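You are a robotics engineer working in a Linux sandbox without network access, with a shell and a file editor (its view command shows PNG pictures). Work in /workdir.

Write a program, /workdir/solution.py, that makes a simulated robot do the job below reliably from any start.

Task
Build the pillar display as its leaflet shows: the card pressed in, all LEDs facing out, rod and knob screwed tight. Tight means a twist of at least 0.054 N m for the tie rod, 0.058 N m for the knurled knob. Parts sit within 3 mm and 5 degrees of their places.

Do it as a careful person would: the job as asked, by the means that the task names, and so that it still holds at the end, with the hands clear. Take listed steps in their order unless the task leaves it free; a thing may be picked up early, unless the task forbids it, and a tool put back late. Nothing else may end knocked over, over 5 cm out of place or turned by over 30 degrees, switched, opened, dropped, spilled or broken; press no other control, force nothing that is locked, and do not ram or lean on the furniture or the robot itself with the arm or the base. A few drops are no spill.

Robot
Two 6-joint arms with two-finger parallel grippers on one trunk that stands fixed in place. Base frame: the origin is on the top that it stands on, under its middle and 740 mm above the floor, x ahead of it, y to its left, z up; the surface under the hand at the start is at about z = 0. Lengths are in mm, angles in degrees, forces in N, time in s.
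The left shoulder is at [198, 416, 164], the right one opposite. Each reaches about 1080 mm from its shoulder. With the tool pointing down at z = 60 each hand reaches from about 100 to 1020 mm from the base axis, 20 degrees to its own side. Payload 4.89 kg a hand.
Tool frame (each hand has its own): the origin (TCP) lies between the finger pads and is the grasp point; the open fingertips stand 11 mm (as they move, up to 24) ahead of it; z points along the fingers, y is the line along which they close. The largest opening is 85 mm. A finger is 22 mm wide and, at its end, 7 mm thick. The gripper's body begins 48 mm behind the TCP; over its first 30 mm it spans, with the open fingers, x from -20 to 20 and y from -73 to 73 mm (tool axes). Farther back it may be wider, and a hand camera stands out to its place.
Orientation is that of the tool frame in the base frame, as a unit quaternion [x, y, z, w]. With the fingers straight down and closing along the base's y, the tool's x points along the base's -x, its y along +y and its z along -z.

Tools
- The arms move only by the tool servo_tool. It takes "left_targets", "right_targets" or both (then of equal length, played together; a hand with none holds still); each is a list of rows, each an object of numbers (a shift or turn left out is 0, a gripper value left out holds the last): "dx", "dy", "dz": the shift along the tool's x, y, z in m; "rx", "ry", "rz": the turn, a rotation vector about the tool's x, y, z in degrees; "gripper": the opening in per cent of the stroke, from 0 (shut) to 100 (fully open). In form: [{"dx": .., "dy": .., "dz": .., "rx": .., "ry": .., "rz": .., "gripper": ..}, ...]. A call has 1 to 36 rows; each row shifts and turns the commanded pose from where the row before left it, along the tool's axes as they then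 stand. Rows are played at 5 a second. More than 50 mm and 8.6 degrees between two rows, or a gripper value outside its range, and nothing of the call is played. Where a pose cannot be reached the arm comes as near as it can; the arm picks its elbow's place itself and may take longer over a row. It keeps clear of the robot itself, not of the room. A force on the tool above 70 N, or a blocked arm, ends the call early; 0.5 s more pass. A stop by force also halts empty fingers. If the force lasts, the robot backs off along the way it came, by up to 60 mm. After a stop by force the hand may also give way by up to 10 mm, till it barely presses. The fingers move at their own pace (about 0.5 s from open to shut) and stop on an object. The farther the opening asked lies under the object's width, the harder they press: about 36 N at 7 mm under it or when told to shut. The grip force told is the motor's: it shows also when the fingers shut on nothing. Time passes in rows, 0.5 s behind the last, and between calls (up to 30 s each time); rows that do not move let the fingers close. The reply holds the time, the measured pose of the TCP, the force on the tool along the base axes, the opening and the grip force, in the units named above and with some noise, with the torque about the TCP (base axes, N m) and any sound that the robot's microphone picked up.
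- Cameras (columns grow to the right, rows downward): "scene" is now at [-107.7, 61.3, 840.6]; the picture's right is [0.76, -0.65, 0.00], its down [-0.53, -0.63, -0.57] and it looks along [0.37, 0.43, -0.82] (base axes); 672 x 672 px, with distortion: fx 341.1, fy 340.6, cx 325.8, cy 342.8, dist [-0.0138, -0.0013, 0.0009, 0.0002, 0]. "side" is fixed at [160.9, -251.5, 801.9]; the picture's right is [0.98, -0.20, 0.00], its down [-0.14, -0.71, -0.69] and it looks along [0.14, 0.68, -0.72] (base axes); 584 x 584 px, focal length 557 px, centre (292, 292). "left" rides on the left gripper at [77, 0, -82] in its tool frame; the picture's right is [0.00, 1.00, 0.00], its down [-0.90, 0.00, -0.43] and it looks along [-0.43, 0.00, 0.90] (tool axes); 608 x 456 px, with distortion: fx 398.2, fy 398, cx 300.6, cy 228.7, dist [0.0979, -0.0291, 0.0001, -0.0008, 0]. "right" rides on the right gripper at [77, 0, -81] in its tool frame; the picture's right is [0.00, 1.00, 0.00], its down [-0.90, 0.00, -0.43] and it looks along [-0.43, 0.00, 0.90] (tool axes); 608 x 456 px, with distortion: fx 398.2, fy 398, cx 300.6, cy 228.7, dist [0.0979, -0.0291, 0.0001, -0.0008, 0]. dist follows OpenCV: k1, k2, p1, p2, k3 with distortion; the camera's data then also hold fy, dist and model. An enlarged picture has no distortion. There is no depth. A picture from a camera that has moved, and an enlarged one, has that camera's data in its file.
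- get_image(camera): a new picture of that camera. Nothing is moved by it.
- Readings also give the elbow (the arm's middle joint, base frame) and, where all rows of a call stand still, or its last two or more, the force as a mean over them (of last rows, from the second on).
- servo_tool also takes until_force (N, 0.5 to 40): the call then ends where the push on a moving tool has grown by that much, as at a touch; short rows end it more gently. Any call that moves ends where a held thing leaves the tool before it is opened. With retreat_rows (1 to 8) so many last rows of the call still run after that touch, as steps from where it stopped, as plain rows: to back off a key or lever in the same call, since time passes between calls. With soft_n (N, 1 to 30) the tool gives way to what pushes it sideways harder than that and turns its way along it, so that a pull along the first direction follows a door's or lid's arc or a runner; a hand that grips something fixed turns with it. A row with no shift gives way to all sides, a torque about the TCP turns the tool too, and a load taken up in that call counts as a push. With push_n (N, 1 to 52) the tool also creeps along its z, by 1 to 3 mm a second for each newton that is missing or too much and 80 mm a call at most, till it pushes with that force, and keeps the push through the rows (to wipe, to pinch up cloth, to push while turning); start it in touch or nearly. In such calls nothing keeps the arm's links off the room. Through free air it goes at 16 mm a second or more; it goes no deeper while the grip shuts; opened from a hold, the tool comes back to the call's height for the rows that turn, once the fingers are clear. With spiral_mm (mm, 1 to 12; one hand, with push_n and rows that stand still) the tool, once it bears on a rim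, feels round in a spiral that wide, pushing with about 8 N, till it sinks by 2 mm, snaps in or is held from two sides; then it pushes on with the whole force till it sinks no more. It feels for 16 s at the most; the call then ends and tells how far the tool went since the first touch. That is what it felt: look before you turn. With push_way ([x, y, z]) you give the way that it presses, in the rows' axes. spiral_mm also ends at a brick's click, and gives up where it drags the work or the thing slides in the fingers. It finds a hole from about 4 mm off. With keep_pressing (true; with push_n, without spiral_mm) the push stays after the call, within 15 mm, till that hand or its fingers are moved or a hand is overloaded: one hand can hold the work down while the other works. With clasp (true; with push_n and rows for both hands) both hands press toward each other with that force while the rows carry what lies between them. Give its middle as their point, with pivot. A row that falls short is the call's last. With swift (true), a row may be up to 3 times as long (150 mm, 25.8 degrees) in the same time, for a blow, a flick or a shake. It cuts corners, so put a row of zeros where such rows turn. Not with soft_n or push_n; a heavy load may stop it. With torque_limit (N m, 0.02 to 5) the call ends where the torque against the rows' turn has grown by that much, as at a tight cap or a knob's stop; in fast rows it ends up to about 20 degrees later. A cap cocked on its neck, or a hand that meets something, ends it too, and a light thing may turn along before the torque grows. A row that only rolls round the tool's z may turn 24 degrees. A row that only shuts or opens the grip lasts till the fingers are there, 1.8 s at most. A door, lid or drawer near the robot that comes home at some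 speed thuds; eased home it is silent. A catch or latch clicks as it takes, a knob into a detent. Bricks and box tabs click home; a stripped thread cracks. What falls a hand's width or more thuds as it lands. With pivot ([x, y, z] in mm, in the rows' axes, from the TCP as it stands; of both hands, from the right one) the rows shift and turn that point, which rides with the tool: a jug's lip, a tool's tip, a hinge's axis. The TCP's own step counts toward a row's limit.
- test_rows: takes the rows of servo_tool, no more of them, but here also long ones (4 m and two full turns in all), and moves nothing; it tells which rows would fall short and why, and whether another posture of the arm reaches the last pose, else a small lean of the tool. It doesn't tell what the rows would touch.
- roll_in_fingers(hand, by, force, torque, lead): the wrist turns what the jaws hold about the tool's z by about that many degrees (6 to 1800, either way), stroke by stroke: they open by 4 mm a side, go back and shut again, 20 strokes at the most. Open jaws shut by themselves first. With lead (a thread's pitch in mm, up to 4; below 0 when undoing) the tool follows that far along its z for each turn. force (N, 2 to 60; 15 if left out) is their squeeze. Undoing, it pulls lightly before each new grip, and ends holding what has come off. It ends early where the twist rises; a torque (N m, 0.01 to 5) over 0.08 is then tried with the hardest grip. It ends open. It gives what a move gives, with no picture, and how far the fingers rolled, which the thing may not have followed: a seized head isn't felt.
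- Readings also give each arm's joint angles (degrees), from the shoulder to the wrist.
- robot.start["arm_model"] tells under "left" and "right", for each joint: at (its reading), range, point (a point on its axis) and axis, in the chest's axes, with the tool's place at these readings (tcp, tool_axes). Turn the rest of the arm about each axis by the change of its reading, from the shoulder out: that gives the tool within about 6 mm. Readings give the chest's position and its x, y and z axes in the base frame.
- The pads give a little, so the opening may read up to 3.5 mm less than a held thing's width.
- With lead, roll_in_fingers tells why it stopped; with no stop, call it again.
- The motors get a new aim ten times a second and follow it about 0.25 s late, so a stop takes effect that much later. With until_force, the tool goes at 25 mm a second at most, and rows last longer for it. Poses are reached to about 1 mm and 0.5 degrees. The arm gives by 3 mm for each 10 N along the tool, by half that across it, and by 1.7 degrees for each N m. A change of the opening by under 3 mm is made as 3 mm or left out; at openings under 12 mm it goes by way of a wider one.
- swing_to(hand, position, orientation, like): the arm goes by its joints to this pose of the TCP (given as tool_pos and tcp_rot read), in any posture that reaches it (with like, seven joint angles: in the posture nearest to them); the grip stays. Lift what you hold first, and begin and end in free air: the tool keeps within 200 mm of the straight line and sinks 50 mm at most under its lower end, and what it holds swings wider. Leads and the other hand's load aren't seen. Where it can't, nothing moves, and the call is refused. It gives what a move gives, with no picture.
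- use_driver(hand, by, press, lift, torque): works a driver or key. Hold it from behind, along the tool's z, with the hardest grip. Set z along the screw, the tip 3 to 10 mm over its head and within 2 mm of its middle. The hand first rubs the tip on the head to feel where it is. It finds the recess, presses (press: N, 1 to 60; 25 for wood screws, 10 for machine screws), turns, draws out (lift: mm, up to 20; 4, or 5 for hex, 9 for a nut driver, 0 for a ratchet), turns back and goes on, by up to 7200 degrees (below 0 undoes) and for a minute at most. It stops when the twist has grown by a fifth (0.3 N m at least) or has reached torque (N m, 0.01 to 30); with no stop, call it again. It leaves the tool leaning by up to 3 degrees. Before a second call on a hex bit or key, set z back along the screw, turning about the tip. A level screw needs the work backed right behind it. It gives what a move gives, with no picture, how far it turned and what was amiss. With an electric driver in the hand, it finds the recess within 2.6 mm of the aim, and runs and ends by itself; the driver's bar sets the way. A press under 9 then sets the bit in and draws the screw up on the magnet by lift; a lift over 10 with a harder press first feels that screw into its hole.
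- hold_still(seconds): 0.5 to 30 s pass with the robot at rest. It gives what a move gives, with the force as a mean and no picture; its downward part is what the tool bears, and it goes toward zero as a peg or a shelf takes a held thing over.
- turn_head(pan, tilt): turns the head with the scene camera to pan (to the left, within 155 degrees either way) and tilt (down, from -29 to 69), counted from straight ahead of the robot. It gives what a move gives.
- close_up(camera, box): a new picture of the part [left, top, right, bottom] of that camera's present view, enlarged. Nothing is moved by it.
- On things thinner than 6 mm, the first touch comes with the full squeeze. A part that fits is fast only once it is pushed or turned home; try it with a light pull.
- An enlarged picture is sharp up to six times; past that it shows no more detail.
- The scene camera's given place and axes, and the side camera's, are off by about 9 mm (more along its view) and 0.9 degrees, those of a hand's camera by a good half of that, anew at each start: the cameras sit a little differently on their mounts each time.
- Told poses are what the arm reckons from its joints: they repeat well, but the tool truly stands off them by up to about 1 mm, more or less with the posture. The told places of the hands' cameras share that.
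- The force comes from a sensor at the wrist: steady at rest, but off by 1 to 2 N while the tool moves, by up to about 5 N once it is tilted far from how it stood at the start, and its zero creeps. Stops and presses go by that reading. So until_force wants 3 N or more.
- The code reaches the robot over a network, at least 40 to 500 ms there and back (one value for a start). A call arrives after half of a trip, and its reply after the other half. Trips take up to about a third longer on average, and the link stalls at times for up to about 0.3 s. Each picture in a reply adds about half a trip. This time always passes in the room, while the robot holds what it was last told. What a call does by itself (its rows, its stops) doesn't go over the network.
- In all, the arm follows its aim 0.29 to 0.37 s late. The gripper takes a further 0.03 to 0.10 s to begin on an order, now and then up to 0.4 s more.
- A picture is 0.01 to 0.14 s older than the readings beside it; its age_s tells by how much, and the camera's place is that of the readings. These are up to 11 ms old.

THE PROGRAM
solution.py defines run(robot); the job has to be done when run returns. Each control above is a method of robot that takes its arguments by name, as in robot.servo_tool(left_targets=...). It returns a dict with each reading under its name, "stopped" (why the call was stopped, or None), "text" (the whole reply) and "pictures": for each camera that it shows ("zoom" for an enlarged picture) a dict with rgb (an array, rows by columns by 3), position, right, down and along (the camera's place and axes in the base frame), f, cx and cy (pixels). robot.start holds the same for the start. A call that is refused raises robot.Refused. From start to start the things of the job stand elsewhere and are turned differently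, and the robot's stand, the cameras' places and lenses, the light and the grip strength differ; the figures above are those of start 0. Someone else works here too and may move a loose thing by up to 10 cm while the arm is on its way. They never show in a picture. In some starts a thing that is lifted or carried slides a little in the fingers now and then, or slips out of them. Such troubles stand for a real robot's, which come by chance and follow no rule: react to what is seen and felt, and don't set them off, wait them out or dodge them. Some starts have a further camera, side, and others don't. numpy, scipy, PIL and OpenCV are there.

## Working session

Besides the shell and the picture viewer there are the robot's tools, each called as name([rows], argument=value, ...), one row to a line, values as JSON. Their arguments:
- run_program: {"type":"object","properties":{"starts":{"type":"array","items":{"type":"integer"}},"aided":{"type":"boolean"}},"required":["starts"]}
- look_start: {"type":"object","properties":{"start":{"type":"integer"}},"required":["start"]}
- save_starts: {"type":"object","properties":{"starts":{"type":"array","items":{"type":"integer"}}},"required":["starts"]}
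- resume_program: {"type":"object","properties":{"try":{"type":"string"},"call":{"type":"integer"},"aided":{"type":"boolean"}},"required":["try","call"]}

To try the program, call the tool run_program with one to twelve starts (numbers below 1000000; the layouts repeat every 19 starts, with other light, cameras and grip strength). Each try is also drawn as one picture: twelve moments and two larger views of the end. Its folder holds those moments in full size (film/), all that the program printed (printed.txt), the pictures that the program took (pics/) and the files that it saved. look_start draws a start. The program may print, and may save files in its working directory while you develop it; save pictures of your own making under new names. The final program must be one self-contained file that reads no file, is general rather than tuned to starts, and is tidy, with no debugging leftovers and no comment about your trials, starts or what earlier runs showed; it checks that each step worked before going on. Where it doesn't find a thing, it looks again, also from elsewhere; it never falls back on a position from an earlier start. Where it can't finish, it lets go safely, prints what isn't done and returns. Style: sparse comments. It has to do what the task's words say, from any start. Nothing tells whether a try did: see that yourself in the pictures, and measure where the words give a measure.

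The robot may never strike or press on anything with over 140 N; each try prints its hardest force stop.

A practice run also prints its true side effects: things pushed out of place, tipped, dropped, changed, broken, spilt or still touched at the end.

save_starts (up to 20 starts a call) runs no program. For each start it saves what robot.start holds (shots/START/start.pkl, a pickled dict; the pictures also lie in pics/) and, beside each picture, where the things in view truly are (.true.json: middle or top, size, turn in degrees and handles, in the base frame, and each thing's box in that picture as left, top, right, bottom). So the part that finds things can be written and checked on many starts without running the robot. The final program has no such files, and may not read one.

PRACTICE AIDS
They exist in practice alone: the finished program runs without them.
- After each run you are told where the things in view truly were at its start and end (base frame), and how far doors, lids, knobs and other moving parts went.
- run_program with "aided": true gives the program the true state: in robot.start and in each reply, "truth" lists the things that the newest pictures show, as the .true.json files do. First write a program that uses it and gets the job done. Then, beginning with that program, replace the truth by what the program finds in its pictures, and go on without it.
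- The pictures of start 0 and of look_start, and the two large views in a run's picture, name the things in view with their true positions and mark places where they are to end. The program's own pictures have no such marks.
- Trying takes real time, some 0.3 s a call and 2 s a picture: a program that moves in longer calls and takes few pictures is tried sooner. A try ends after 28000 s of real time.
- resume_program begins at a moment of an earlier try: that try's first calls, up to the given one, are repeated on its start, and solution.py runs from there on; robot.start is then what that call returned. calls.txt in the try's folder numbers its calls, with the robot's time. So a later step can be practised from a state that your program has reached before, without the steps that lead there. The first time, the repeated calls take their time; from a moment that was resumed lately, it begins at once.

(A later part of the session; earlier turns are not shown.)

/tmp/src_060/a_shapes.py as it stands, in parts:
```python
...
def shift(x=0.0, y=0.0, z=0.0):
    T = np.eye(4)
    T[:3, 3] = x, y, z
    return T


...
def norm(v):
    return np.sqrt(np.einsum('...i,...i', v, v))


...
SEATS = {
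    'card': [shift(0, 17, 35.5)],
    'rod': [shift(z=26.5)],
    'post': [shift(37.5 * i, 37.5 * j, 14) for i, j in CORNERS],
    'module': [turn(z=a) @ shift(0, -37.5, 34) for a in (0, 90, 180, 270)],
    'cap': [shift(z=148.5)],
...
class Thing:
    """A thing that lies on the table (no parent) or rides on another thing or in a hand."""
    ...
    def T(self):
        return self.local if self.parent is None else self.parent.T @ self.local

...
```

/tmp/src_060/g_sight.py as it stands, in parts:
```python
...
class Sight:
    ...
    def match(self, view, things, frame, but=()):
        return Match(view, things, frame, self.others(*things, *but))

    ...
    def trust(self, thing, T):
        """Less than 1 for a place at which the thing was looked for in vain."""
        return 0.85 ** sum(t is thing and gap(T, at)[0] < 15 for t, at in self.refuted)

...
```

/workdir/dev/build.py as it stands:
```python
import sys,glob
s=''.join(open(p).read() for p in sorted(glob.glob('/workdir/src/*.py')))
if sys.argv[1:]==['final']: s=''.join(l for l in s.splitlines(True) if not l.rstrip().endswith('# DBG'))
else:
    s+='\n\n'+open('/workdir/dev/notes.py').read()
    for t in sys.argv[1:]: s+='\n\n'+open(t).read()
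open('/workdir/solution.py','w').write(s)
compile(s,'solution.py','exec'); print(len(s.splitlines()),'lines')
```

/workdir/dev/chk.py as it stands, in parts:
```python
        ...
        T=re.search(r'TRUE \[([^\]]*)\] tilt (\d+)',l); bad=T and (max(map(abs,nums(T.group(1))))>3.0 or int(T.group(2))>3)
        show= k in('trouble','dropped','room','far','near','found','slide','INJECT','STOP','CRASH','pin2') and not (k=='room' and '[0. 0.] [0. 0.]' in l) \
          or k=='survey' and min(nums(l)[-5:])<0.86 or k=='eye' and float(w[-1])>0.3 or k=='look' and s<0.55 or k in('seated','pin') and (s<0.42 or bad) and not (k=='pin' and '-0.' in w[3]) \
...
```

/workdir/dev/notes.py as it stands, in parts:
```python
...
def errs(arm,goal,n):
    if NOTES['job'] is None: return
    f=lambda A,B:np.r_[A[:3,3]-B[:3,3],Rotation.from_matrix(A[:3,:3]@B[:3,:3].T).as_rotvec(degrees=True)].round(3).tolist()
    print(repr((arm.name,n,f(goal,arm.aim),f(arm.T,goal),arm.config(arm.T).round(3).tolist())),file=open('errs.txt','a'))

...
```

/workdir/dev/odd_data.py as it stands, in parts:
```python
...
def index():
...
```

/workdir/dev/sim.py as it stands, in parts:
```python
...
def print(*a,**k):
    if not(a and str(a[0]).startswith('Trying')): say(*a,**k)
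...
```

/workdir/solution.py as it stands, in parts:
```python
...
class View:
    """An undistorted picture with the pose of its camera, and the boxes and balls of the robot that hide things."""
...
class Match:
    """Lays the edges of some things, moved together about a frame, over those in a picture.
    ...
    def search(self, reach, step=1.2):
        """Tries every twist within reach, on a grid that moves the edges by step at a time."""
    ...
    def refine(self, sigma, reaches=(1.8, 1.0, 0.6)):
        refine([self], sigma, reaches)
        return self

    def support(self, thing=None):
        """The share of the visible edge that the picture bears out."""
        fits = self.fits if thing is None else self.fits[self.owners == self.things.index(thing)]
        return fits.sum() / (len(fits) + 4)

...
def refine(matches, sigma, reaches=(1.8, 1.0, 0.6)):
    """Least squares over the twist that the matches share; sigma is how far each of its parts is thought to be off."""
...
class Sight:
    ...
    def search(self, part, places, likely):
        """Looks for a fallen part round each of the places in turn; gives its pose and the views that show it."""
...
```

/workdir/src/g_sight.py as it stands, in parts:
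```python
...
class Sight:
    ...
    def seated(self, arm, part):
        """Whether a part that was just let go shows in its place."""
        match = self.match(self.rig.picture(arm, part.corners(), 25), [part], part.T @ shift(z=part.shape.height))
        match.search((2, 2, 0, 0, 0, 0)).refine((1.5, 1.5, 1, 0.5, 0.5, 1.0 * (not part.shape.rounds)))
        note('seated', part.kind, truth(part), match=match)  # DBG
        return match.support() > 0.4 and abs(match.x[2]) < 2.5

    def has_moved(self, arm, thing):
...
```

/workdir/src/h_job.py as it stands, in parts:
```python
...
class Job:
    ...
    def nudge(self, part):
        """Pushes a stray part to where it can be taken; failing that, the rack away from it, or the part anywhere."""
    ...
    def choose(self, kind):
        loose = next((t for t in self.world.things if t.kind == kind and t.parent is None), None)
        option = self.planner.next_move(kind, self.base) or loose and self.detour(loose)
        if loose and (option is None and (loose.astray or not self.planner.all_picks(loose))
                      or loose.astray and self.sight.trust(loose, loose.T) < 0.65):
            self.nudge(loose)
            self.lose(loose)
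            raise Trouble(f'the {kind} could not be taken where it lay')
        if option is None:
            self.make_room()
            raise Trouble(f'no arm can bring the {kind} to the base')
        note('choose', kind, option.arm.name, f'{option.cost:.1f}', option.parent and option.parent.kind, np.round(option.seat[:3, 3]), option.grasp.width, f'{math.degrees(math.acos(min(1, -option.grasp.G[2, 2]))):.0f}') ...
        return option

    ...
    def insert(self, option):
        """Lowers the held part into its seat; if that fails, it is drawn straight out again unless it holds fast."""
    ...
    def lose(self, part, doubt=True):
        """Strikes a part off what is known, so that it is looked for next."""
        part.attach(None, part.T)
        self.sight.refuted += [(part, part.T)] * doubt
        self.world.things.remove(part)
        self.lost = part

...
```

View /tmp/a.png

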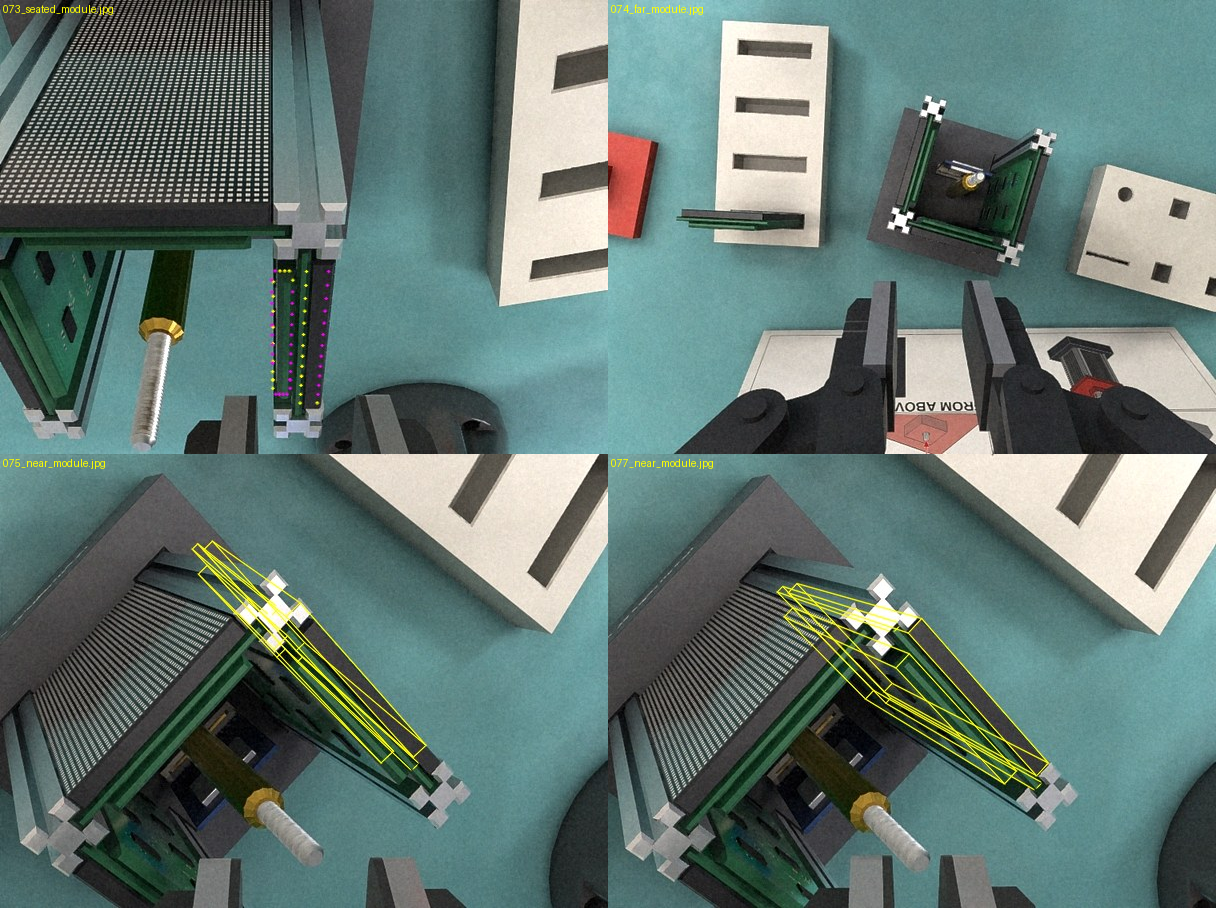

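```bash
cd /workdir; ls dev; sed -n 1,200p src/d_view.py
```

```text
across.py
base0.py
base1.py
build.py
card_only.py
chk.py
dead.py
det2.py
det3.py
det_data.py
det_test.py
draw.py
drops.py
ed.py
fall.py
foot.py
full.py
hand2.py
hand3.py
hand4.py
hand5.py
hand6.py
hand7.py
hand_test.py
he4.npy
hunt_show.py
hunt_test.py
inject.py
knob.py
layouts.py
lib.py
m1.py
m2.py
m3.py
m4.py
meas.py
mont.py
moved.py
notes.py
odd_cache.py
odd_data.py
odd_eval.py
odd_feat.py
path.py
plan_test.py
probe.py
probe_lean.py
replay.py
resc.py
resc2.py
resc3.py
resume.py
self.py
show.py
sim.py
sim0_result.txt
slips.py
src_040
src_043
src_045
state.py
stray_data.py
stray_test.py
t.py
tail_survey.py
tumble.py
tumble_eval.py
tumble_loop.py
tumble_why.py
tumbles1.pkl
tumbles1_before.txt
unused.py
why.py


# ---------------------------------------------------------------- pictures

MOUNT = shift(76.85, 0, -81.6) @ turn(y=-25.4) @ turn(z=90)
HAND_FOCAL, HAND_CENTRE, HAND_SIZE = 398.0, np.array([300.6, 228.7]), np.array([608.0, 456.0])


class View:
    """An undistorted picture with the pose of its camera, and the boxes and balls of the robot that hide things."""

    def __init__(self, rgb, f, centre, told, arm=None, screens=(), balls=np.zeros((0, 4))):
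        self.rgb, self.f, self.centre, self.told = np.asarray(rgb, np.uint8), f, np.array(centre), told
        self.arm, self.screens, self.balls = arm, list(screens), balls

    @property
    @lru_cache(8)
    def smooth(self):
        return cv2.GaussianBlur(np.float32(self.rgb), (0, 0), 0.8)

    @lru_cache(12)
    def tensor(self, blur):
        image = cv2.GaussianBlur(np.log(np.float32(self.rgb) + 15), (0, 0), blur)
        gx, gy = (cv2.Sobel(image, cv2.CV_32F, *d) * blur / 4 for d in ((1, 0), (0, 1)))
        return np.stack([(gx * gx).sum(2), 2 * (gx * gy).sum(2), (gy * gy).sum(2)], -1)

    @property
    def T(self):
        return self.told if self.arm is None else self.told @ self.arm.eye

    def pixels(self, points):
        """The pixels of points given in the camera's frame."""
        return points[..., :2] / np.maximum(points[..., 2:], 1) * self.f + self.centre

    def project(self, points):
        return self.pixels(apply(inv(self.T), points))

    def rays(self, uv):
        return np.concatenate([(uv - self.centre) / self.f, np.ones_like(uv[..., :1])], -1) @ self.T[:3, :3].T

    def inside(self, uv, margin=3):
        return ((uv >= margin) & (uv < np.array(self.rgb.shape[1::-1]) - 1 - margin)).all(-1)

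    def visible(self, points, screens):
        """Which points are in the picture and not hidden by the boxes."""
        eye, seen = self.T[:3, 3], self.inside(self.project(points), 5)
        rays, centres = (points - eye) / norm(points - eye)[:, None], self.balls[:, :3] - eye
        along = np.clip(rays @ centres.T, 0, norm(points - eye)[:, None])
        seen &= (norm(rays[:, None] * along[..., None] - centres) > self.balls[:, 3]).all(1)
        for T, boxes in screens + self.screens:
            p, e = apply(inv(T), points), apply(inv(T), eye)
            ray = (e - p) / norm(e - p)[:, None] + 1e-9
            a, b = ((boxes[:, None, 0] + 0.35 - p) / ray), ((boxes[:, None, 1] - 0.35 - p) / ray)
            enter, leave = np.minimum(a, b).max(-1), np.maximum(a, b).min(-1)
            seen &= ~((enter < leave) & (leave > 0) & (enter < norm(e - p))).any(0)
        return seen

    def sample(self, image, uv):
        uv = np.asarray(uv, np.float32)
        grid = uv.reshape(len(uv), -1, 2)
        values = np.concatenate([cv2.remap(image, part[..., 0], part[..., 1], cv2.INTER_LINEAR)
                                 for part in np.array_split(grid, len(grid) // 30000 + 1)])
        return values.reshape(uv.shape[:-1] + image.shape[2:])

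    def strength(self, uv, normals, blur):
        """How clearly an edge with these normals shows at the pixels, from 0 to 1."""
        xx, xy, yy = np.moveaxis(self.sample(self.tensor(round(4 * blur) / 4), uv), -1, 0)
        nx, ny = np.moveaxis(normals, -1, 0)
        across = np.sqrt(np.maximum(xx * nx * nx + xy * nx * ny + yy * ny * ny, 0))
        return across / (across + 2 * np.sqrt(np.maximum(xx + yy - across ** 2, 0)) + 0.08)

    def colour(self, points):
        return self.sample(self.smooth, self.project(points)) + 4


def edges_of(thing, eye):
    """A thing's edges in its own frame, with the outlines of its round pieces as seen from eye."""
    edges = list(thing.shape.edges)
    e = apply(inv(thing.T), eye)
    bearing, distance = math.atan2(e[1], e[0]), max(math.hypot(e[0], e[1]), 1e-6)
    for r, foot, top in thing.shape.rounds:
        half = math.acos(min(r / distance, 1))
        for z in (foot, top):
            facing = (e[2] > top) if z == top else (e[2] < foot)
            span = math.pi if facing else half
            angles = bearing + np.linspace(-span, span, 13 if facing else 7)
            rim = np.c_[r * np.cos(angles), r * np.sin(angles), np.full(len(angles), z)]
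            edges += list(np.stack([rim[:-1], rim[1:]], 1)) if span > 0.1 else []
        for a in (bearing - half, bearing + half) if half > 0.1 else ():
            edges.append([(r * math.cos(a), r * math.sin(a), z) for z in (foot, top)])
    return np.array(edges, float).reshape(-1, 2, 3)


class Match:
    """Lays the edges of some things, moved together about a frame, over those in a picture.

    With along, only the edges that run that way are used.
    """

    def __init__(self, view, things, frame, others=(), along=None):
        self.view, self.things, self.frame = view, things, frame
        self.x = np.zeros(6)
        points, tangents, owners = [], [], []
        for k, thing in enumerate(things):
            edges = apply(thing.T, edges_of(thing, view.T[:3, 3]))
            lengths = norm(np.diff(view.project(edges), axis=1)[:, 0])
            for (a, b), length in zip(edges, lengths):
                count = min(int(1.1 * math.sqrt(max(length - 2, 0))), 30)
                points += [a + (b - a) * (i + 0.75) / (count + 0.5) for i in range(count)]
                tangents += [(b - a) / norm(b - a)] * count
                owners += [k] * count
        points, tangents = np.reshape(points, (-1, 3)), np.reshape(tangents, (-1, 3))
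        screens = [(t.T, t.shape.screens) for t in things] + [(t.T, t.shape.boxes + [[-1.5], [1.5]]) for t in others]
        seen = view.visible(points, screens)
        if along is not None:
            seen &= np.abs(tangents @ along) > 0.7
        self.owners = np.array(owners, int)[seen]
        self.points = apply(inv(frame), points[seen])
        self.tangents = tangents[seen] @ frame[:3, :3]
        self.fits = np.zeros(len(self.points), bool)
        self.scale = view.f / np.median(norm(points - view.T[:3, 3])) if len(points) else 1.0

    @property
    def T(self):
        return self.frame @ twist(self.x)

    @property
    def change(self):
        """The motion, in the base frame, that takes the things to where they were seen."""
        return self.T @ inv(self.frame)

    def pixels(self, x, points=None):
        return self.view.project(apply(self.frame @ twist(x), self.points if points is None else points))

    def normals(self):
        t = self.pixels(self.x, self.points + 0.1 * self.tangents) - self.pixels(self.x)
        return t[:, ::-1] * (-1, 1) / np.maximum(norm(t), 1e-9)[:, None]

    def search(self, reach, step=1.2):
        """Tries every twist within reach, on a grid that moves the edges by step at a time."""
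        if len(self.points) < 5:
            return self
        grid, moves, uv = [], [], self.pixels(self.x)
        step = max(step * self.scale, 1.5)
        for axis in np.nonzero(reach)[0]:
            moves.append(self.pixels(self.x + np.eye(6)[axis]) - uv)
            count = min(math.ceil(reach[axis] * np.percentile(norm(moves[-1]), 80) / step), 14)
            grid.append(np.linspace(-reach[axis], reach[axis], 2 * count + 1))
        grid = np.array(list(itertools.product(*grid)))
        pick = slice(None, None, len(uv) // 250 + 1)
        tried = uv[pick] + np.einsum('ga,anj->gnj', grid, np.array(moves)[:, pick])
        score = self.view.strength(tried, self.normals()[pick], step / 2).mean(1)
        score *= 1 - 0.04 * ((grid / np.abs(grid).max(0)) ** 2).sum(1)
        self.x[np.nonzero(reach)[0]] += grid[score.argmax()]
        return self

    def find_edges(self, reach):
        """For each point, the best edge across it within reach (pixels)."""
        uv, n = self.pixels(self.x), self.normals()
        across, along = np.arange(-math.ceil(reach) - 1.5, math.ceil(reach) + 1.6, 0.5), np.arange(-2, 3)
        grid = uv[:, None, None] + n[:, None, None] * across[:, None, None] \
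            + (n[:, ::-1] * (1, -1))[:, None, None] * along[:, None]
        profile = self.view.sample(self.view.smooth, grid).mean(2)
        slope = norm(profile[:, 3:] - profile[:, :-3]) / 1.5
        across = (across[3:] + across[:-3])[1:-1] / 2
        middle = slope[:, 1:-1]
        peaks = (middle >= slope[:, :-2]) & (middle > slope[:, 2:]) & (middle > 1.8)
        score = peaks * middle * np.exp(-0.5 * (across / (0.7 * reach)) ** 2)
        k, rows = score.argmax(1), np.arange(len(uv))
        a, b, c = slope[rows, k], slope[rows, k + 1], slope[rows, k + 2]
        self.targets = uv + n * (across[k] + 0.25 * np.clip((a - c) / (a - 2 * b + c - 1e-9), -1, 1))[:, None]
        self.across, self.found = n, (score.max(1) > 0) & self.view.inside(uv, 4)

    def errors(self, uv):
        return ((uv - self.targets) * self.across).sum(1)

    def refine(self, sigma, reaches=(1.8, 1.0, 0.6)):
        refine([self], sigma, reaches)
        return self

    def support(self, thing=None):
        """The share of the visible edge that the picture bears out."""
        fits = self.fits if thing is None else self.fits[self.owners == self.things.index(thing)]
        return fits.sum() / (len(fits) + 4)

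    def weaker_support(self):
        """The same for the edges along x or those along y, whichever fit worse."""
        return min((self.fits[along].sum() + 3) / (along.sum() + 6) for along in np.abs(self.tangents.T[:2]) > 0.7)


def refine(matches, sigma, reaches=(1.8, 1.0, 0.6)):
    """Least squares over the twist that the matches share; sigma is how far each of its parts is thought to be off."""
    matches, sigma = [m for m in matches if len(m.points) >= 5], np.array(sigma, float)
    free = np.eye(6)[sigma > 0]
    for reach, least in zip(reaches, np.linspace(3, 1.5, len(reaches))):
        spans = [max(reach * m.scale, least) for m in matches]
        for m, span in zip(matches, spans):
            m.find_edges(span)

        def residuals(v):
```

```bash
cd /workdir; cat dev/replay.py | head -40; sed -n 200,210p src/d_view.py; grep -n "'module'" src/a_shapes.py | cut -c1-250
```

```text
"""The sim's stand-in robot in the world of a logged picture."""
import sys,re; sys.path.insert(0,'/workdir/dev')
from draw import *
def replay(run,n,t):
    d=pickle.load(open(glob.glob(f'/workdir/runs/{run}/dbg/{n:03d}_*.pkl')[0],'rb')); robot=Robot(int(run.split('start')[1])%19); job=Job(robot); rig,w,sight=job.rig,job.world,job.sight
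    E=[eval(l) for l in open(f'/workdir/runs/{run}/errs.txt')]; TR=[l for l in open(f'/workdir/runs/{run}/trace.txt') if float(l.split()[0])<=t]
    for a in w.arms:
        l=[l for l in TR if l.split()[1]==a.name[0]][-1]; m=re.search(r'\[([^\]]*)\] (\S+)',l); pos=np.array(m.group(1).split(),float)
        c=min((np.array(e[-1]) for e in E if e[0]==a.name),key=lambda c:norm(a.pose(c)[:3,3]-pos)); a.T=a.pose(c); a.T[:3,3]=pos; a.aim=robot.T[a.name]=a.T; a.opening=robot.op[a.name]=float(m.group(2)); a.calibrated=True
    th=[Thing(k,T) for k,T,p in d['things']]
    for x,(k,T,p) in zip(th,d['things']):
        if p=='arm':
            tool=d['told']@inv(MOUNT); a=min(w.arms,key=lambda a:norm(a.T[:3,3]-tool[:3,3])); x.parent=a; x.local=inv(tool)@T; a.held=x; a.shut=True
        elif p is not None: x.attach(th[p],T)
    w.things=th; sight.kit={x.kind:x for x in th if x.kind in TOPS}; job.base,job.rack=sight.kit['base'],sight.kit['rack']; sight.sought={}; sight.ends=d['ends']
    l=[l for l in open(f'/workdir/runs/{run}/log.txt') if ' leaflet [' in l][-1]; x,y,a=map(float,re.search(r'\[(.*)\]',l).group(1).split()); w.fence(flat(x,y,a+90)@shift(-97),d['ends'])
    rig.picture=lambda arm,*a,**k:rig.view(arm,arm.T); sight.fit=lambda v,t,*a:Fit(v,t.T); sight.pinpoint=lambda *a:0; sight.in_hand=lambda *a:0
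    mv=rig.move
    def move(arm,poses,*a,**k): r=mv(arm,poses,*a,**k); say('   move',arm.name,len(np.reshape(poses,(-1,4,4))),arm.config(arm.T)*D,f'{time.process_time():.1f}'); return r
    rig.move=move
    return job
        def residuals(v):
            e = np.concatenate([4 * m.errors(m.pixels(v @ free))[m.found] / span for m, span in zip(matches, spans)])
            return np.r_[np.sign(e) * np.sqrt(np.log1p(e ** 2) / 3), v / sigma[sigma > 0]]
        if matches and len(free):
            x = least_squares(residuals, free @ matches[0].x, method='lm').x @ free
            for m in matches:
                m.x = x.copy()
    for m in matches:
        m.fits = m.found & (np.abs(m.errors(m.pixels(m.x))) < max(0.8, m.things[0].shape.rough * m.scale))
149:    'module': Shape(
163:    'module': [turn(z=a) @ shift(0, -37.5, 34) for a in (0, 90, 180, 270)],
168:STROKE = {'card': 6.5, 'rod': 7.5, 'post': 20, 'module': 121, 'cap': 35, 'knob': 9}
170:TURNS = {'card': (0,), 'post': range(0, 360, 90), 'module': (0,), 'cap': range(0, 360, 90),
172:ORDER = ('card', 'rod') + ('post',) * 4 + ('module',) * 4 + ('cap', 'knob')
247:    return parts + [Thing('module', shift(0, y, 4), rack) for y in RACK_SLOTS]
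```

```bash
cd /workdir; export OMP_NUM_THREADS=1 OPENBLAS_NUM_THREADS=1; sed -n 149,160p src/a_shapes.py; cat > dev/seat_test.py <<'E'
import sys,glob,pickle,importlib.util; import numpy as np
spec=importlib.util.spec_from_file_location('S','/workdir/solution.py'); S=importlib.util.module_from_spec(spec); spec.loader.exec_module(S)
from types import SimpleNamespace as NS
def load(f):
    d=pickle.load(open(f,'rb')); v=S.View(d['rgb'],d['f'],d['centre'],d['told'],NS(eye=d['eye']) if d['eye'] is not None else None,d['screens'],d['balls'])
    th=[S.Thing(k,T) for k,T,p in d['things']]
    return d,v,th
def check(v,part,others,ys=(0,)):
    out=[]
    for y in ys:
        m=S.Match(v,[part],part.T@S.shift(z=part.shape.height),others)
        if y is None: m.search((2,2,0,0,0,0))
        else: m.x[1]=y
        m.refine((1.5,1.5,1,0.5,0.5,1.0)); out.append((m.support(),len(m.points),m.x[2]))
    return out
if __name__=='__main__':
    R=[]
    for f in sorted(glob.glob('/workdir/runs/06*/dbg/*seated_module.pkl')+glob.glob('/workdir/runs/05[0-8]*/dbg/*seated_module.pkl')):
        d,v,th=load(f); part=th[d['chosen'][0]]; others=[t for t,(k,T,p) in zip(th,d['things']) if t is not part and p!='arm']
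        o=check(v,part,others,(None,-2,-1,0,1,2)); R.append((o[0][0],max(a[0] for a in o),f[14:-18],o[0][1]))
    R.sort(); print(len(R))
    for r in R[:12]: print(r)
    print(np.percentile([r[1] for r in R],[0,1,5,25,50]).round(2))
E
timeout 500 python3 dev/seat_test.py; python3 dev/show.py 051_start113 81 86
```

```text
    'module': Shape(
        [box(29.4, 2.5, 0, 120, y=-4), box(33, 1.5, 1.3, 118.7), box(24.5, 2.5, 2, 118, y=4)],
        edges=slab(29.4, 2.5, 0, 120, y=-4) + slab(33, 1.5, 1.3, 118.7)[:8] + outline(32.4, 0.8, 120)[1::2]
        + slab(24.5, 2.5, 2, 118, y=4)),
    'cap': Shape(
        [box(49.5, 49.5, 0, 12), box(17, 17, 12, 26)],
        edges=slab(49.5, 49.5, 0, 12) + outline(17, 17, 26) + circle(3.4, 26)),
    'knob': Shape(rounds=[(13.6, 0, 17)], rough=0.6),
}

SEATS = {
    'card': [shift(0, 17, 35.5)],
299
(np.float64(0.1686746987951807), np.float64(0.1686746987951807), '051_start113/dbg/086', 162)
(np.float64(0.18181818181818182), np.float64(0.19318181818181818), '051_start113/dbg/081', 172)
(np.float64(0.4), np.float64(0.6857142857142857), '063_start170/dbg/073', 66)
(np.float64(0.4264705882352941), np.float64(0.6176470588235294), '055_start138/dbg/055', 64)
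(np.float64(0.42857142857142855), np.float64(0.6428571428571429), '054_start128/dbg/086', 66)
(np.float64(0.43283582089552236), np.float64(0.43283582089552236), '063_start174/dbg/086', 63)
(np.float64(0.44776119402985076), np.float64(0.44776119402985076), '051_start111/dbg/080', 63)
(np.float64(0.44776119402985076), np.float64(0.44776119402985076), '061_start157/dbg/100', 63)
(np.float64(0.45454545454545453), np.float64(0.45454545454545453), '061_start161/dbg/080', 62)
(np.float64(0.4626865671641791), np.float64(0.47761194029850745), '050_start109/dbg/065', 63)
(np.float64(0.47058823529411764), np.float64(0.47058823529411764), '052_start119/dbg/080', 64)
(np.float64(0.47058823529411764), np.float64(0.6323529411764706), '061_start162/dbg/071', 64)
[0.17 0.45 0.52 0.6  0.65]
```

View /tmp/a.png

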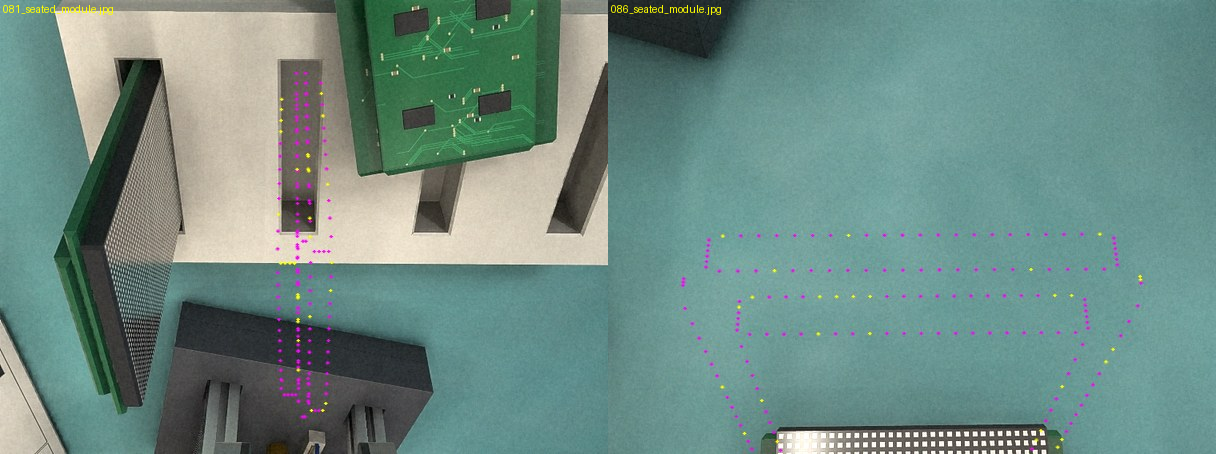

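```bash
cd /workdir; export OMP_NUM_THREADS=1 OPENBLAS_NUM_THREADS=1; cat > /tmp/t1.py <<'E'
import sys; sys.path.insert(0,'/workdir/dev')
from seat_test import *
R=[];Q=[]
for f in sorted(glob.glob('/workdir/runs/06[0-2]*/dbg/*seated_module.pkl')+glob.glob('/workdir/runs/06[0-2]*/dbg/*look_base.pkl')):
    d,v,th=load(f); base=[t for t in th if t.kind=='base'][0]; bi=th.index(base)
    on=[t for t,(k,T,p) in zip(th,d['things']) if p==bi]
    if sum(t.kind=='post' for t in on)<4 or any(t.kind=='cap' for t in on): continue
    others=[t for t,(k,T,p) in zip(th,d['things']) if p!='arm']
    for s in S.SEATS['module']:
        T=base.T@s; there=[t for t in on if t.kind=='module' and S.norm(t.T[:3,3]-T[:3,3])<5]
        g=there[0] if there else S.Thing('module',T)
        o=check(v,g,[t for t in others if t is not g],(None,))[0]
        if o[1]>40: (Q if there else R).append((round(o[0],2),o[1],round(o[2],1),f[14:-4]))
R.sort(); Q.sort(); print(len(R),R[-8:]); print(len(Q),Q[:8]); print(np.percentile([q[0] for q in Q if 'look' in q[3]],[0,1,5,25,50]), np.percentile([abs(q[2]) for q in Q if 'look' in q[3]],[50,95,100]))
E
timeout 550 python3 /tmp/t1.py
```

```text
280 [(np.float64(0.47), 83, np.float64(0.6), '061_start158/dbg/059_seated_module'), (np.float64(0.49), 73, np.float64(0.3), '060_start151/dbg/055_seated_module'), (np.float64(0.49), 76, np.float64(0.1), '062_start165/dbg/056_seated_module'), (np.float64(0.51), 69, np.float64(0.9), '061_start161/dbg/056_seated_module'), (np.float64(0.51), 72, np.float64(0.2), '061_start160/dbg/059_seated_module'), (np.float64(0.51), 77, np.float64(0.3), '062_start167/dbg/062_seated_module'), (np.float64(0.52), 77, np.float64(0.3), '061_start160/dbg/067_seated_module'), (np.float64(0.53), 69, np.float64(0.7), '062_start166/dbg/074_seated_module')]
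315 [(np.float64(0.28), 71, np.float64(0.4), '062_start163/dbg/083_look_base'), (np.float64(0.33), 96, np.float64(-0.3), '061_start159/dbg/072_look_base'), (np.float64(0.34), 73, np.float64(0.3), '061_start162/dbg/076_look_base'), (np.float64(0.34), 73, np.float64(1.0), '060_start151/dbg/068_look_base'), (np.float64(0.35), 44, np.float64(-0.4), '060_start153/dbg/081_seated_module'), (np.float64(0.38), 43, np.float64(0.4), '062_start168/dbg/092_seated_module'), (np.float64(0.38), 75, np.float64(0.0), '060_start154/dbg/078_look_base'), (np.float64(0.39), 75, np.float64(0.1), '060_start152/dbg/091_seated_module')]
[0.28 0.34 0.4  0.51 0.58] [0.3 1.1 1.6]
```

```bash
cd /workdir; python3 - <<'E'
import sys; sys.path.insert(0,'dev'); from ed import *
sub('g', """        return match.support() > 0.4 and abs(match.x[2]) < 2.5
""", """        least, depth = (0.3, 3.5) if part.kind == 'module' else (0.4, 2.5)  # a module shows little from above
        return match.support() > least and abs(match.x[2]) < depth
""")
sub('h', """            self.nudge(loose)
            self.lose(loose)
""", """            if not loose.sunk or self.sight.trust(loose, loose.T) < 1:  # among other parts, it is first looked at twice
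                self.nudge(loose)
            self.lose(loose)
""")
E
python3 - <<'E'
import numpy as np
for i,l in enumerate(open('/workdir/runs/063_start174/errs.txt')):
    e=eval(l)
    if np.linalg.norm(e[3][:3])>4: print(i,e)
E
python3 - <<'E'
import numpy as np,glob
for f in sorted(glob.glob('/workdir/runs/0[56]*/errs.txt')):
  for i,l in enumerate(open(f)):
    e=eval(l)
    if np.linalg.norm(e[3][:3])>7 and e[1]>6: print(f[14:-9],e[0],e[1],np.round(e[3],0),e[4])
E
```

```text
129 ('right', 48, [-1.28, -1190.33, 192.39, 5.807, 30.545, -156.332], [7.1, 0.3, 2.8, -0.162, 0.162, 0.324], [-1.556, 541.001, 642.798, -0.003, -0.003, -0.009])
055_start136 right 8 [-0.  1.  9. -0.  0.  0.] [1.142, 757.479, 315.969, 0.381, -0.024, 0.058]
059_start1013 right 8 [-1. -0.  7.  0. -0. -0.] [1.216, 777.345, 258.047, -0.703, -0.409, 2.711]
063_start174 right 48 [ 7.  0.  3. -0.  0.  0.] [-1.556, 541.001, 642.798, -0.003, -0.003, -0.009]
```

```bash
cd /workdir; python3 dev/build.py final; python3 dev/unused.py | tail -2; python3 dev/build.py; sed -i "s/'found','slide',/'found','nudge','slide',/" dev/chk.py
```

```text
2821 lines
default only persist attempts
[]
2914 lines
```

run_program(starts=[175,176,177,178,179,180])

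```text
start 175: the program ran to its end; ended at 962 s after 342 calls; force stops 0; side effects: none; picture: runs/064_start175/film.png
truly, at the start (base frame, mm): pillar base middle [349.0, 54.0, 21.0], turned -154.0 degrees; corner post middle [224.0, 328.0, 75.0], turned -91.0 degrees; corner post middle [223.0, 273.0, 75.0], turned -91.0 degrees; corner post middle [288.0, 327.0, 75.0], turned -91.0 degrees; corner post middle [287.0, 272.0, 75.0], turned -91.0 degrees; narrow led module middle [237.0, -103.0, 64.0], turned -92.0 degrees; narrow led module middle [291.0, -105.0, 64.0], turned -92.0 degrees; narrow led module middle [345.0, -106.0, 64.0], turned -92.0 degrees; narrow led module middle [399.0, -108.0, 64.0], turned -92.0 degrees; pillar cap middle [135.0, -257.0, 13.0], turned 144.0 degrees; player card middle [286.0, 217.0, 34.0], turned -91.0 degrees; tie rod middle [219.0, 220.0, 83.0], turned -91.0 degrees; knurled knob middle [178.0, -4.0, 9.0], turned -139.0 degrees; pillar leaflet middle [570.0, 154.0, 133.0], turned -88.0 degrees; module holder middle [318.0, -106.0, 14.0], turned -92.0 degrees; post holder middle [255.0, 273.0, 14.0], turned -91.0 degrees
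truly, at the end (base frame, mm): pillar base middle [349.0, 54.0, 21.0], turned -154.0 degrees; corner post middle [332.0, 3.0, 85.0], turned -154.0 degrees; corner post middle [399.0, 36.0, 85.0], turned -154.0 degrees; corner post middle [298.0, 71.0, 85.0], turned -155.0 degrees; corner post middle [366.0, 104.0, 85.0], turned -154.0 degrees; narrow led module middle [315.0, 37.0, 94.0], turned -64.0 degrees; narrow led module middle [383.0, 70.0, 94.0], turned 115.0 degrees; narrow led module middle [365.0, 20.0, 94.0], turned 26.0 degrees; narrow led module middle [333.0, 87.0, 94.0], turned -154.0 degrees; pillar cap middle [349.0, 53.0, 161.0], turned 116.0 degrees; player card middle [357.0, 39.0, 65.0], turned -154.0 degrees; tie rod middle [349.0, 54.0, 105.0], turned -54.0 degrees; knurled knob middle [349.0, 54.0, 183.0], turned -155.0 degrees; module holder middle [318.0, -105.0, 14.0], turned -92.0 degrees; pillar leaflet middle [570.0, 154.0, 133.0], turned -88.0 degrees; post holder middle [255.0, 273.0, 14.0], turned -91.0 degrees
The pillar display is built.

start 176: the program ran to its end; ended at 945 s after 334 calls; force stops 0; side effects: none; picture: runs/064_start176/film.png
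truly, at the start (base frame, mm): pillar base middle [338.0, -77.0, 21.0], turned 38.0 degrees; corner post middle [351.0, 220.0, 75.0], turned -102.0 degrees; corner post middle [340.0, 166.0, 75.0], turned -102.0 degrees; corner post middle [414.0, 206.0, 75.0], turned -102.0 degrees; corner post middle [402.0, 153.0, 75.0], turned -102.0 degrees; narrow led module middle [289.0, -250.0, 64.0], turned -90.0 degrees; narrow led module middle [343.0, -250.0, 64.0], turned -90.0 degrees; narrow led module middle [397.0, -251.0, 64.0], turned -90.0 degrees; narrow led module middle [451.0, -251.0, 64.0], turned -90.0 degrees; pillar cap middle [207.0, -405.0, 13.0], turned -78.0 degrees; player card middle [391.0, 99.0, 34.0], turned -102.0 degrees; tie rod middle [325.0, 115.0, 83.0], turned -102.0 degrees; knurled knob middle [444.0, -373.0, 9.0], turned 128.0 degrees; pillar leaflet middle [620.0, -38.0, 133.0], turned -92.0 degrees; side lock middle [409.0, -588.0, 16.0], turned -90.0 degrees; carrying handle middle [471.0, -620.0, 26.0], turned -90.0 degrees
truly, at the end (base frame, mm): pillar base middle [338.0, -77.0, 21.0], turned 38.0 degrees; corner post middle [285.0, -71.0, 85.0], turned -141.0 degrees; corner post middle [344.0, -25.0, 85.0], turned -142.0 degrees; corner post middle [332.0, -130.0, 85.0], turned -142.0 degrees; corner post middle [390.0, -84.0, 85.0], turned -142.0 degrees; narrow led module middle [361.0, -107.0, 94.0], turned 39.0 degrees; narrow led module middle [314.0, -48.0, 94.0], turned -142.0 degrees; narrow led module middle [367.0, -54.0, 94.0], turned 128.0 degrees; narrow led module middle [308.0, -101.0, 94.0], turned -52.0 degrees; pillar cap middle [338.0, -77.0, 161.0], turned -52.0 degrees; player card middle [327.0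, -64.0, 65.0], turned 38.0 degrees; tie rod middle [338.0, -77.0, 105.0], turned -92.0 degrees; knurled knob middle [338.0, -77.0, 183.0], turned 135.0 degrees; module holder middle [370.0, -251.0, 14.0], turned -90.0 degrees; pillar leaflet middle [620.0, -38.0, 133.0], turned -92.0 degrees; post holder middle [371.0, 159.0, 14.0], turned -102.0 degrees
The pillar display is built.

start 177: the program ran to its end; ended at 1040 s after 353 calls; force stops 0; side effects: none; picture: runs/064_start177/film.png
truly, at the start (base frame, mm): pillar base middle [347.0, 459.0, 21.0], turned -54.0 degrees; corner post middle [354.0, 747.0, 75.0], turned -115.0 degrees; corner post middle [331.0, 697.0, 75.0], turned -115.0 degrees; corner post middle [412.0, 720.0, 75.0], turned -115.0 degrees; corner post middle [389.0, 670.0, 75.0], turned -115.0 degrees; narrow led module middle [243.0, 287.0, 64.0], turned -92.0 degrees; narrow led module middle [297.0, 285.0, 64.0], turned -92.0 degrees; narrow led module middle [351.0, 283.0, 64.0], turned -92.0 degrees; narrow led module middle [405.0, 280.0, 64.0], turned -92.0 degrees; pillar cap middle [362.0, 136.0, 13.0], turned 34.0 degrees; player card middle [366.0, 620.0, 34.0], turned -115.0 degrees; tie rod middle [306.0, 650.0, 83.0], turned -115.0 degrees; knurled knob middle [562.0, 204.0, 9.0], turned 6.0 degrees; module holder middle [324.0, 284.0, 14.0], turned -92.0 degrees; side lock middle [409.0, -38.0, 16.0], turned -90.0 degrees; magnet foot middle [312.0, -14.0, 18.0], turned -90.0 degrees
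truly, at the end (base frame, mm): pillar base middle [347.0, 459.0, 21.0], turned -54.0 degrees; corner post middle [355.0, 511.0, 85.0], turned -144.0 degrees; corner post middle [399.0, 451.0, 85.0], turned -145.0 degrees; corner post middle [295.0, 467.0, 85.0], turned -144.0 degrees; corner post middle [339.0, 407.0, 85.0], turned -144.0 degrees; narrow led module middle [378.0, 481.0, 94.0], turned 126.0 degrees; narrow led module middle [369.0, 429.0, 94.0], turned 36.0 degrees; narrow led module middle [325.0, 490.0, 94.0], turned -145.0 degrees; narrow led module middle [317.0, 437.0, 94.0], turned -54.0 degrees; pillar cap middle [347.0, 459.0, 161.0], turned 127.0 degrees; player card middle [361.0, 469.0, 65.0], turned -54.0 degrees; tie rod middle [347.0, 459.0, 105.0], turned -137.0 degrees; knurled knob middle [347.0, 459.0, 182.0], turned 73.0 degrees; module holder middle [339.0, 283.0, 14.0], turned -92.0 degrees; pillar leaflet middle [618.0, 461.0, 133.0], turned -88.0 degrees; post holder middle [360.0, 683.0, 14.0], turned -115.0 degrees
The pillar display is built.

start 178: the program ran to its end; ended at 1117 s after 409 calls; force stops 0; side effects: none; picture: runs/064_start178/film.png
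truly, at the start (base frame, mm): pillar base middle [418.0, -95.0, 21.0], turned 78.0 degrees; corner post middle [290.0, 220.0, 75.0], turned -76.0 degrees; corner post middle [303.0, 167.0, 75.0], turned -76.0 degrees; corner post middle [352.0, 236.0, 75.0], turned -76.0 degrees; corner post middle [366.0, 182.0, 75.0], turned -76.0 degrees; narrow led module middle [219.0, -266.0, 64.0], turned -82.0 degrees; narrow led module middle [273.0, -258.0, 64.0], turned -82.0 degrees; narrow led module middle [326.0, -250.0, 64.0], turned -82.0 degrees; narrow led module middle [380.0, -242.0, 64.0], turned -82.0 degrees; pillar cap middle [261.0, -435.0, 13.0], turned 17.0 degrees; player card middle [379.0, 129.0, 34.0], turned -76.0 degrees; tie rod middle [313.0, 115.0, 83.0], turned -76.0 degrees; knurled knob middle [181.0, -73.0, 9.0], turned 85.0 degrees; pillar leaflet middle [620.0, -73.0, 133.0], turned -90.0 degrees; carrying handle middle [471.0, -620.0, 26.0], turned -90.0 degrees; side lock middle [409.0, -588.0, 16.0], turned -90.0 degrees
truly, at the end (base frame, mm): pillar base middle [418.0, -95.0, 21.0], turned 78.0 degrees; corner post middle [446.0, -140.0, 85.0], turned -101.0 degrees; corner post middle [373.0, -123.0, 85.0], turned -103.0 degrees; corner post middle [463.0, -67.0, 85.0], turned -102.0 degrees; corner post middle [390.0, -50.0, 85.0], turned -102.0 degrees; narrow led module middle [410.0, -132.0, 94.0], turned -13.0 degrees; narrow led module middle [454.0, -103.0, 94.0], turned 77.0 degrees; narrow led module middle [427.0, -58.0, 94.0], turned 167.0 degrees; narrow led module middle [381.0, -86.0, 94.0], turned -102.0 degrees; pillar cap middle [418.0, -95.0, 161.0], turned -12.0 degrees; player card middle [401.0, -91.0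, 65.0], turned 78.0 degrees; tie rod middle [418.0, -95.0, 105.0], turned -132.0 degrees; knurled knob middle [418.0, -95.0, 183.0], turned 50.0 degrees; pillar leaflet middle [620.0, -73.0, 133.0], turned -90.0 degrees; module holder middle [300.0, -254.0, 14.0], turned -82.0 degrees; post holder middle [335.0, 175.0, 14.0], turned -76.0 degrees
Trying again: the rod has slid in the fingers.
Trying again: the post left the fingers.
Trying again: the cap has to be looked at again.
The pillar display is built.

start 179: the program ran to its end; ended at 1202 s after 428 calls; force stops 0; side effects: none; picture: runs/064_start179/film.png
truly, at the start (base frame, mm): pillar base middle [234.0, 650.0, 21.0], turned 174.0 degrees; corner post middle [346.0, 814.0, 75.0], turned -86.0 degrees; corner post middle [350.0, 759.0, 75.0], turned -86.0 degrees; corner post middle [410.0, 818.0, 75.0], turned -86.0 degrees; corner post middle [413.0, 763.0, 75.0], turned -86.0 degrees; narrow led module middle [231.0, 393.0, 64.0], turned -78.0 degrees; narrow led module middle [284.0, 404.0, 64.0], turned -78.0 degrees; narrow led module middle [337.0, 415.0, 64.0], turned -78.0 degrees; narrow led module middle [390.0, 426.0, 64.0], turned -78.0 degrees; pillar cap middle [376.0, 207.0, 13.0], turned -122.0 degrees; player card middle [418.0, 709.0, 34.0], turned -86.0 degrees; tie rod middle [350.0, 706.0, 83.0], turned -86.0 degrees; knurled knob middle [509.0, 434.0, 9.0], turned 6.0 degrees; carrying handle middle [471.0, 30.0, 26.0], turned -90.0 degrees; side lock middle [409.0, 62.0, 16.0], turned -90.0 degrees; side lock middle [409.0, -2.0, 16.0], turned -90.0 degrees
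truly, at the end (base frame, mm): pillar base middle [234.0, 650.0, 21.0], turned 174.0 degrees; corner post middle [275.0, 683.0, 85.0], turned -96.0 degrees; corner post middle [200.0, 691.0, 85.0], turned -96.0 degrees; corner post middle [267.0, 609.0, 85.0], turned -96.0 degrees; corner post middle [193.0, 616.0, 85.0], turned -96.0 degrees; narrow led module middle [237.0, 688.0, 94.0], turned 173.0 degrees; narrow led module middle [271.0, 646.0, 94.0], turned 84.0 degrees; narrow led module middle [196.0, 654.0, 94.0], turned -96.0 degrees; narrow led module middle [230.0, 613.0, 94.0], turned -6.0 degrees; pillar cap middle [234.0, 650.0, 161.0], turned -6.0 degrees; player card middle [232.0, 633.0, 65.0], turned 174.0 degrees; tie rod middle [234.0, 650.0, 105.0], turned -45.0 degrees; knurled knob middle [234.0, 650.0, 183.0], turned -22.0 degrees; post holder middle [382.0, 761.0, 14.0], turned -86.0 degrees; module holder middle [307.0, 408.0, 14.0], turned -77.0 degrees; pillar leaflet middle [606.0, 679.0, 133.0], turned -91.0 degrees
Trying again: the cap has to be looked at again.
Trying again: the knob stands otherwise than it was thought to.
The pillar display is built.

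start 180: the program ran to its end; ended at 1062 s after 345 calls; force stops 0; side effects: none; picture: runs/064_start180/film.png
truly, at the start (base frame, mm): pillar base middle [384.0, 127.0, 21.0], turned 53.0 degrees; corner post middle [345.0, 440.0, 75.0], turned -106.0 degrees; corner post middle [330.0, 387.0, 75.0], turned -106.0 degrees; corner post middle [407.0, 423.0, 75.0], turned -106.0 degrees; corner post middle [392.0, 370.0, 75.0], turned -106.0 degrees; narrow led module middle [322.0, -73.0, 64.0], turned -92.0 degrees; narrow led module middle [376.0, -75.0, 64.0], turned -92.0 degrees; narrow led module middle [430.0, -77.0, 64.0], turned -92.0 degrees; narrow led module middle [484.0, -78.0, 64.0], turned -92.0 degrees; pillar cap middle [213.0, -157.0, 13.0], turned -178.0 degrees; player card middle [377.0, 317.0, 34.0], turned -106.0 degrees; tie rod middle [313.0, 337.0, 83.0], turned -106.0 degrees; knurled knob middle [217.0, 0.0, 9.0], turned -54.0 degrees; pillar leaflet middle [624.0, 140.0, 133.0], turned -90.0 degrees; module holder middle [403.0, -76.0, 14.0], turned -92.0 degrees; post holder middle [361.0, 379.0, 14.0], turned -106.0 degrees
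truly, at the end (base frame, mm): pillar base middle [384.0, 127.0, 21.0], turned 53.0 degrees; corner post middle [331.0, 120.0, 85.0], turned 143.0 degrees; corner post middle [391.0, 74.0, 85.0], turned -127.0 degrees; corner post middle [377.0, 179.0, 85.0], turned -127.0 degrees; corner post middle [436.0, 134.0, 85.0], turned -127.0 degrees; narrow led module middle [361.0, 97.0, 94.0], turned -38.0 degrees; narrow led module middle [406.0, 157.0, 94.0], turned 142.0 degrees; narrow led module middle [413.0, 104.0, 94.0], turned 53.0 degrees; narrow led module middle [354.0, 150.0, 94.0], turned -127.0 degrees; pillar cap middle [384.0, 127.0, 161.0], turned -127.0 degrees; player card middle [371.0, 138.0, 65.0], turned 53.0 degrees; tie rod middle [384.0, 127.0, 105.0], turned -168.0 degrees; knurled knob middle [384.0, 127.0, 183.0], turned -83.0 degrees; pillar leaflet middle [624.0, 140.0, 133.0], turned -90.0 degrees; module holder middle [403.0, -76.0, 14.0], turned -92.0 degrees; post holder middle [361.0, 378.0, 14.0], turned -106.0 degrees
The pillar display is built.
```

```bash
cd /workdir; python3 dev/chk.py 064 2>&1 | grep -v "hand module 2\|hand rod 2" | tail -50; cat runs/05[0-8]*/printed.txt runs/06*/printed.txt | grep "Trying\|Stopped" | sort | uniq -c | sort -rn
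```

```text
154 pull -7.12 -2.05
163 pull 0.4 0.9400000000000001
rolls [900, 900, 201, 1, 900, 900, 227, 0] locates 0 hops 14 end 958 roll the twist at the wrist rose to 
== 064_start176
754 pull 0.2 0.4
rolls [900, 900, 192, 1, 900, 900, 212, 9] locates 0 hops 13 end 941 roll the twist at the wrist rose to 
== 064_start177
128 room [14.98 -0.68] [0. 0.]
153 slide rack [14.98 -0.68] [16.9 0.1]
159 look rack 0.52 n=67 s=0.54 #11
rolls [900, 900, 201, 1, 900, 900, 252, 8] locates 0 hops 13 end 1036 roll the twist at the wrist rose to
== 064_start178
75 survey 17 [740. 510. -1490.] base 1.19 holder 1.17 rack 1.11 cap 0.81 knob 1.20
149 hand card 2 [-1.7 0. -5.0 -0. 2.7 -0. ] #14
187 trouble the rod has slid in the fingers
206 seated rod n=160 s=0.40 #23
226 far rod [316. 113.] 0.65 0.64 0.64 #24
246 near rod 0.67 #25
246 found rod None True 24 [315.5 110.8 4.9 3.6 12.8 148.2 ] 
259 pin2 rod 0.6 [0.0 0.0 0.0 0. 0.0 -0. ] n=100 s=0.6 #26
549 dropped post [352.06 236.15 55.75]
552 trouble the post left the fingers
579 far post [352. 236.] 0.73 0.73 0.63 #47
598 near post 0.65 #48
598 found post holder False 0 [352.5 235.2 4. -0.0 0.1 -76.3 ] 
612 pin2 post 0.5 [-0.3 0.3 -0.8 -0.0 0.1 0.0] n=119 s=0.8 #50
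857 pin cap 0.0 [-0.0 -1.6 -0.0 0.0 -0.0 -0.4] n=155 s=0.1 #97
860 look cap 0.18 n=150 s=0.27 #98
863 trouble the cap has to be looked at again
924 hand knob 2 [-0. -0. -0.0 0. 0. 0. ] #112
rolls [900, 900, 192, 1, 900, 900, 211, 1] locates 2 hops 13 end 1113 roll the twist at the wrist rose to
== 064_start179
134 room [58.76 12.13] [0. 0.]
164 slide rack [58.76 12.13] [60.8 11.1]
222 pull -0.1 1.0599999999999998
232 pull -0.42 0.6400000000000001
242 pull -0.4 0.66
252 pull -0.64 0.36
808 slide rack [-60.8 -11.1] [-63.5 -11. ]
850 pin cap 0.0 [0.5 -0.1 -0.0 0.1 0.0 0.6] n=164 s=0.0 #86
854 look cap 0.13 n=144 s=0.11 #87
857 trouble the cap has to be looked at again
904 trouble the knob stands otherwise than it was thought to
946 pull 0.23 0.18
965 pull 0.02 -0.09
985 pull 0.14 -0.12
1005 pull 0.64 0.8
rolls [900, 900, 204, 1, 900, 900, 215, 1] locates 1 hops 22 end 1197 roll the twist at the wrist rose to
== 064_start180
rolls [900, 900, 195, 1, 890, 900, 231, 1] locates 0 hops 15 end 1057 roll the twist at the wrist rose to
     14 Trying again: the rack stands otherwise than it was thought to.
     14 Trying again: the cap stands otherwise than it was thought to.
     13 Trying again: the module does not go in.
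     13 Trying again: the knob stands otherwise than it was thought to.
      7 Trying again: the card has slid in the fingers.
      7 Trying again: the card could not be taken where it lay.
      6 Trying again: the post left the fingers.
      6 Trying again: the knob has to be looked at again.
      6 Trying again: the card does not go in.
      5 Trying again: the module left the fingers.
      5 Trying again: the cap left the fingers.
      5 Trying again: the cap has to be looked at again.
      4 Trying again: the module stands otherwise than it was thought to.
      3 Trying again: the rod has slid in the fingers.
      3 Trying again: the card left the fingers.
      2 Trying again: the rod stands otherwise than it was thought to.
      2 Trying again: the post has slid in the fingers.
      2 Trying again: the module has slid in the fingers.
      2 Trying again: the knob could not be taken where it lay.
      1 Trying again: the right arm has no free path.
      1 Trying again: the right arm did not get there: it fell short.
      1 Trying again: the module could not be taken where it lay.
      1 Trying again: the left arm has no free path.
      1 Trying again: the knob left the fingers.
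      1 Trying again: the knob does not go in.
      1 Trying again: the holder stands otherwise than it was thought to.
      1 Trying again: no arm can bring the rod to the base.
      1 Stopped: the module cannot be set down. Not done: LED module, LED module, LED module, LED module, cap, knob
      1 Stopped: the fallen card was not found. Not done: card, tie rod, corner post, corner post, corner post, corner post, LED module, LED module, LED module, LED module, cap, knob
```

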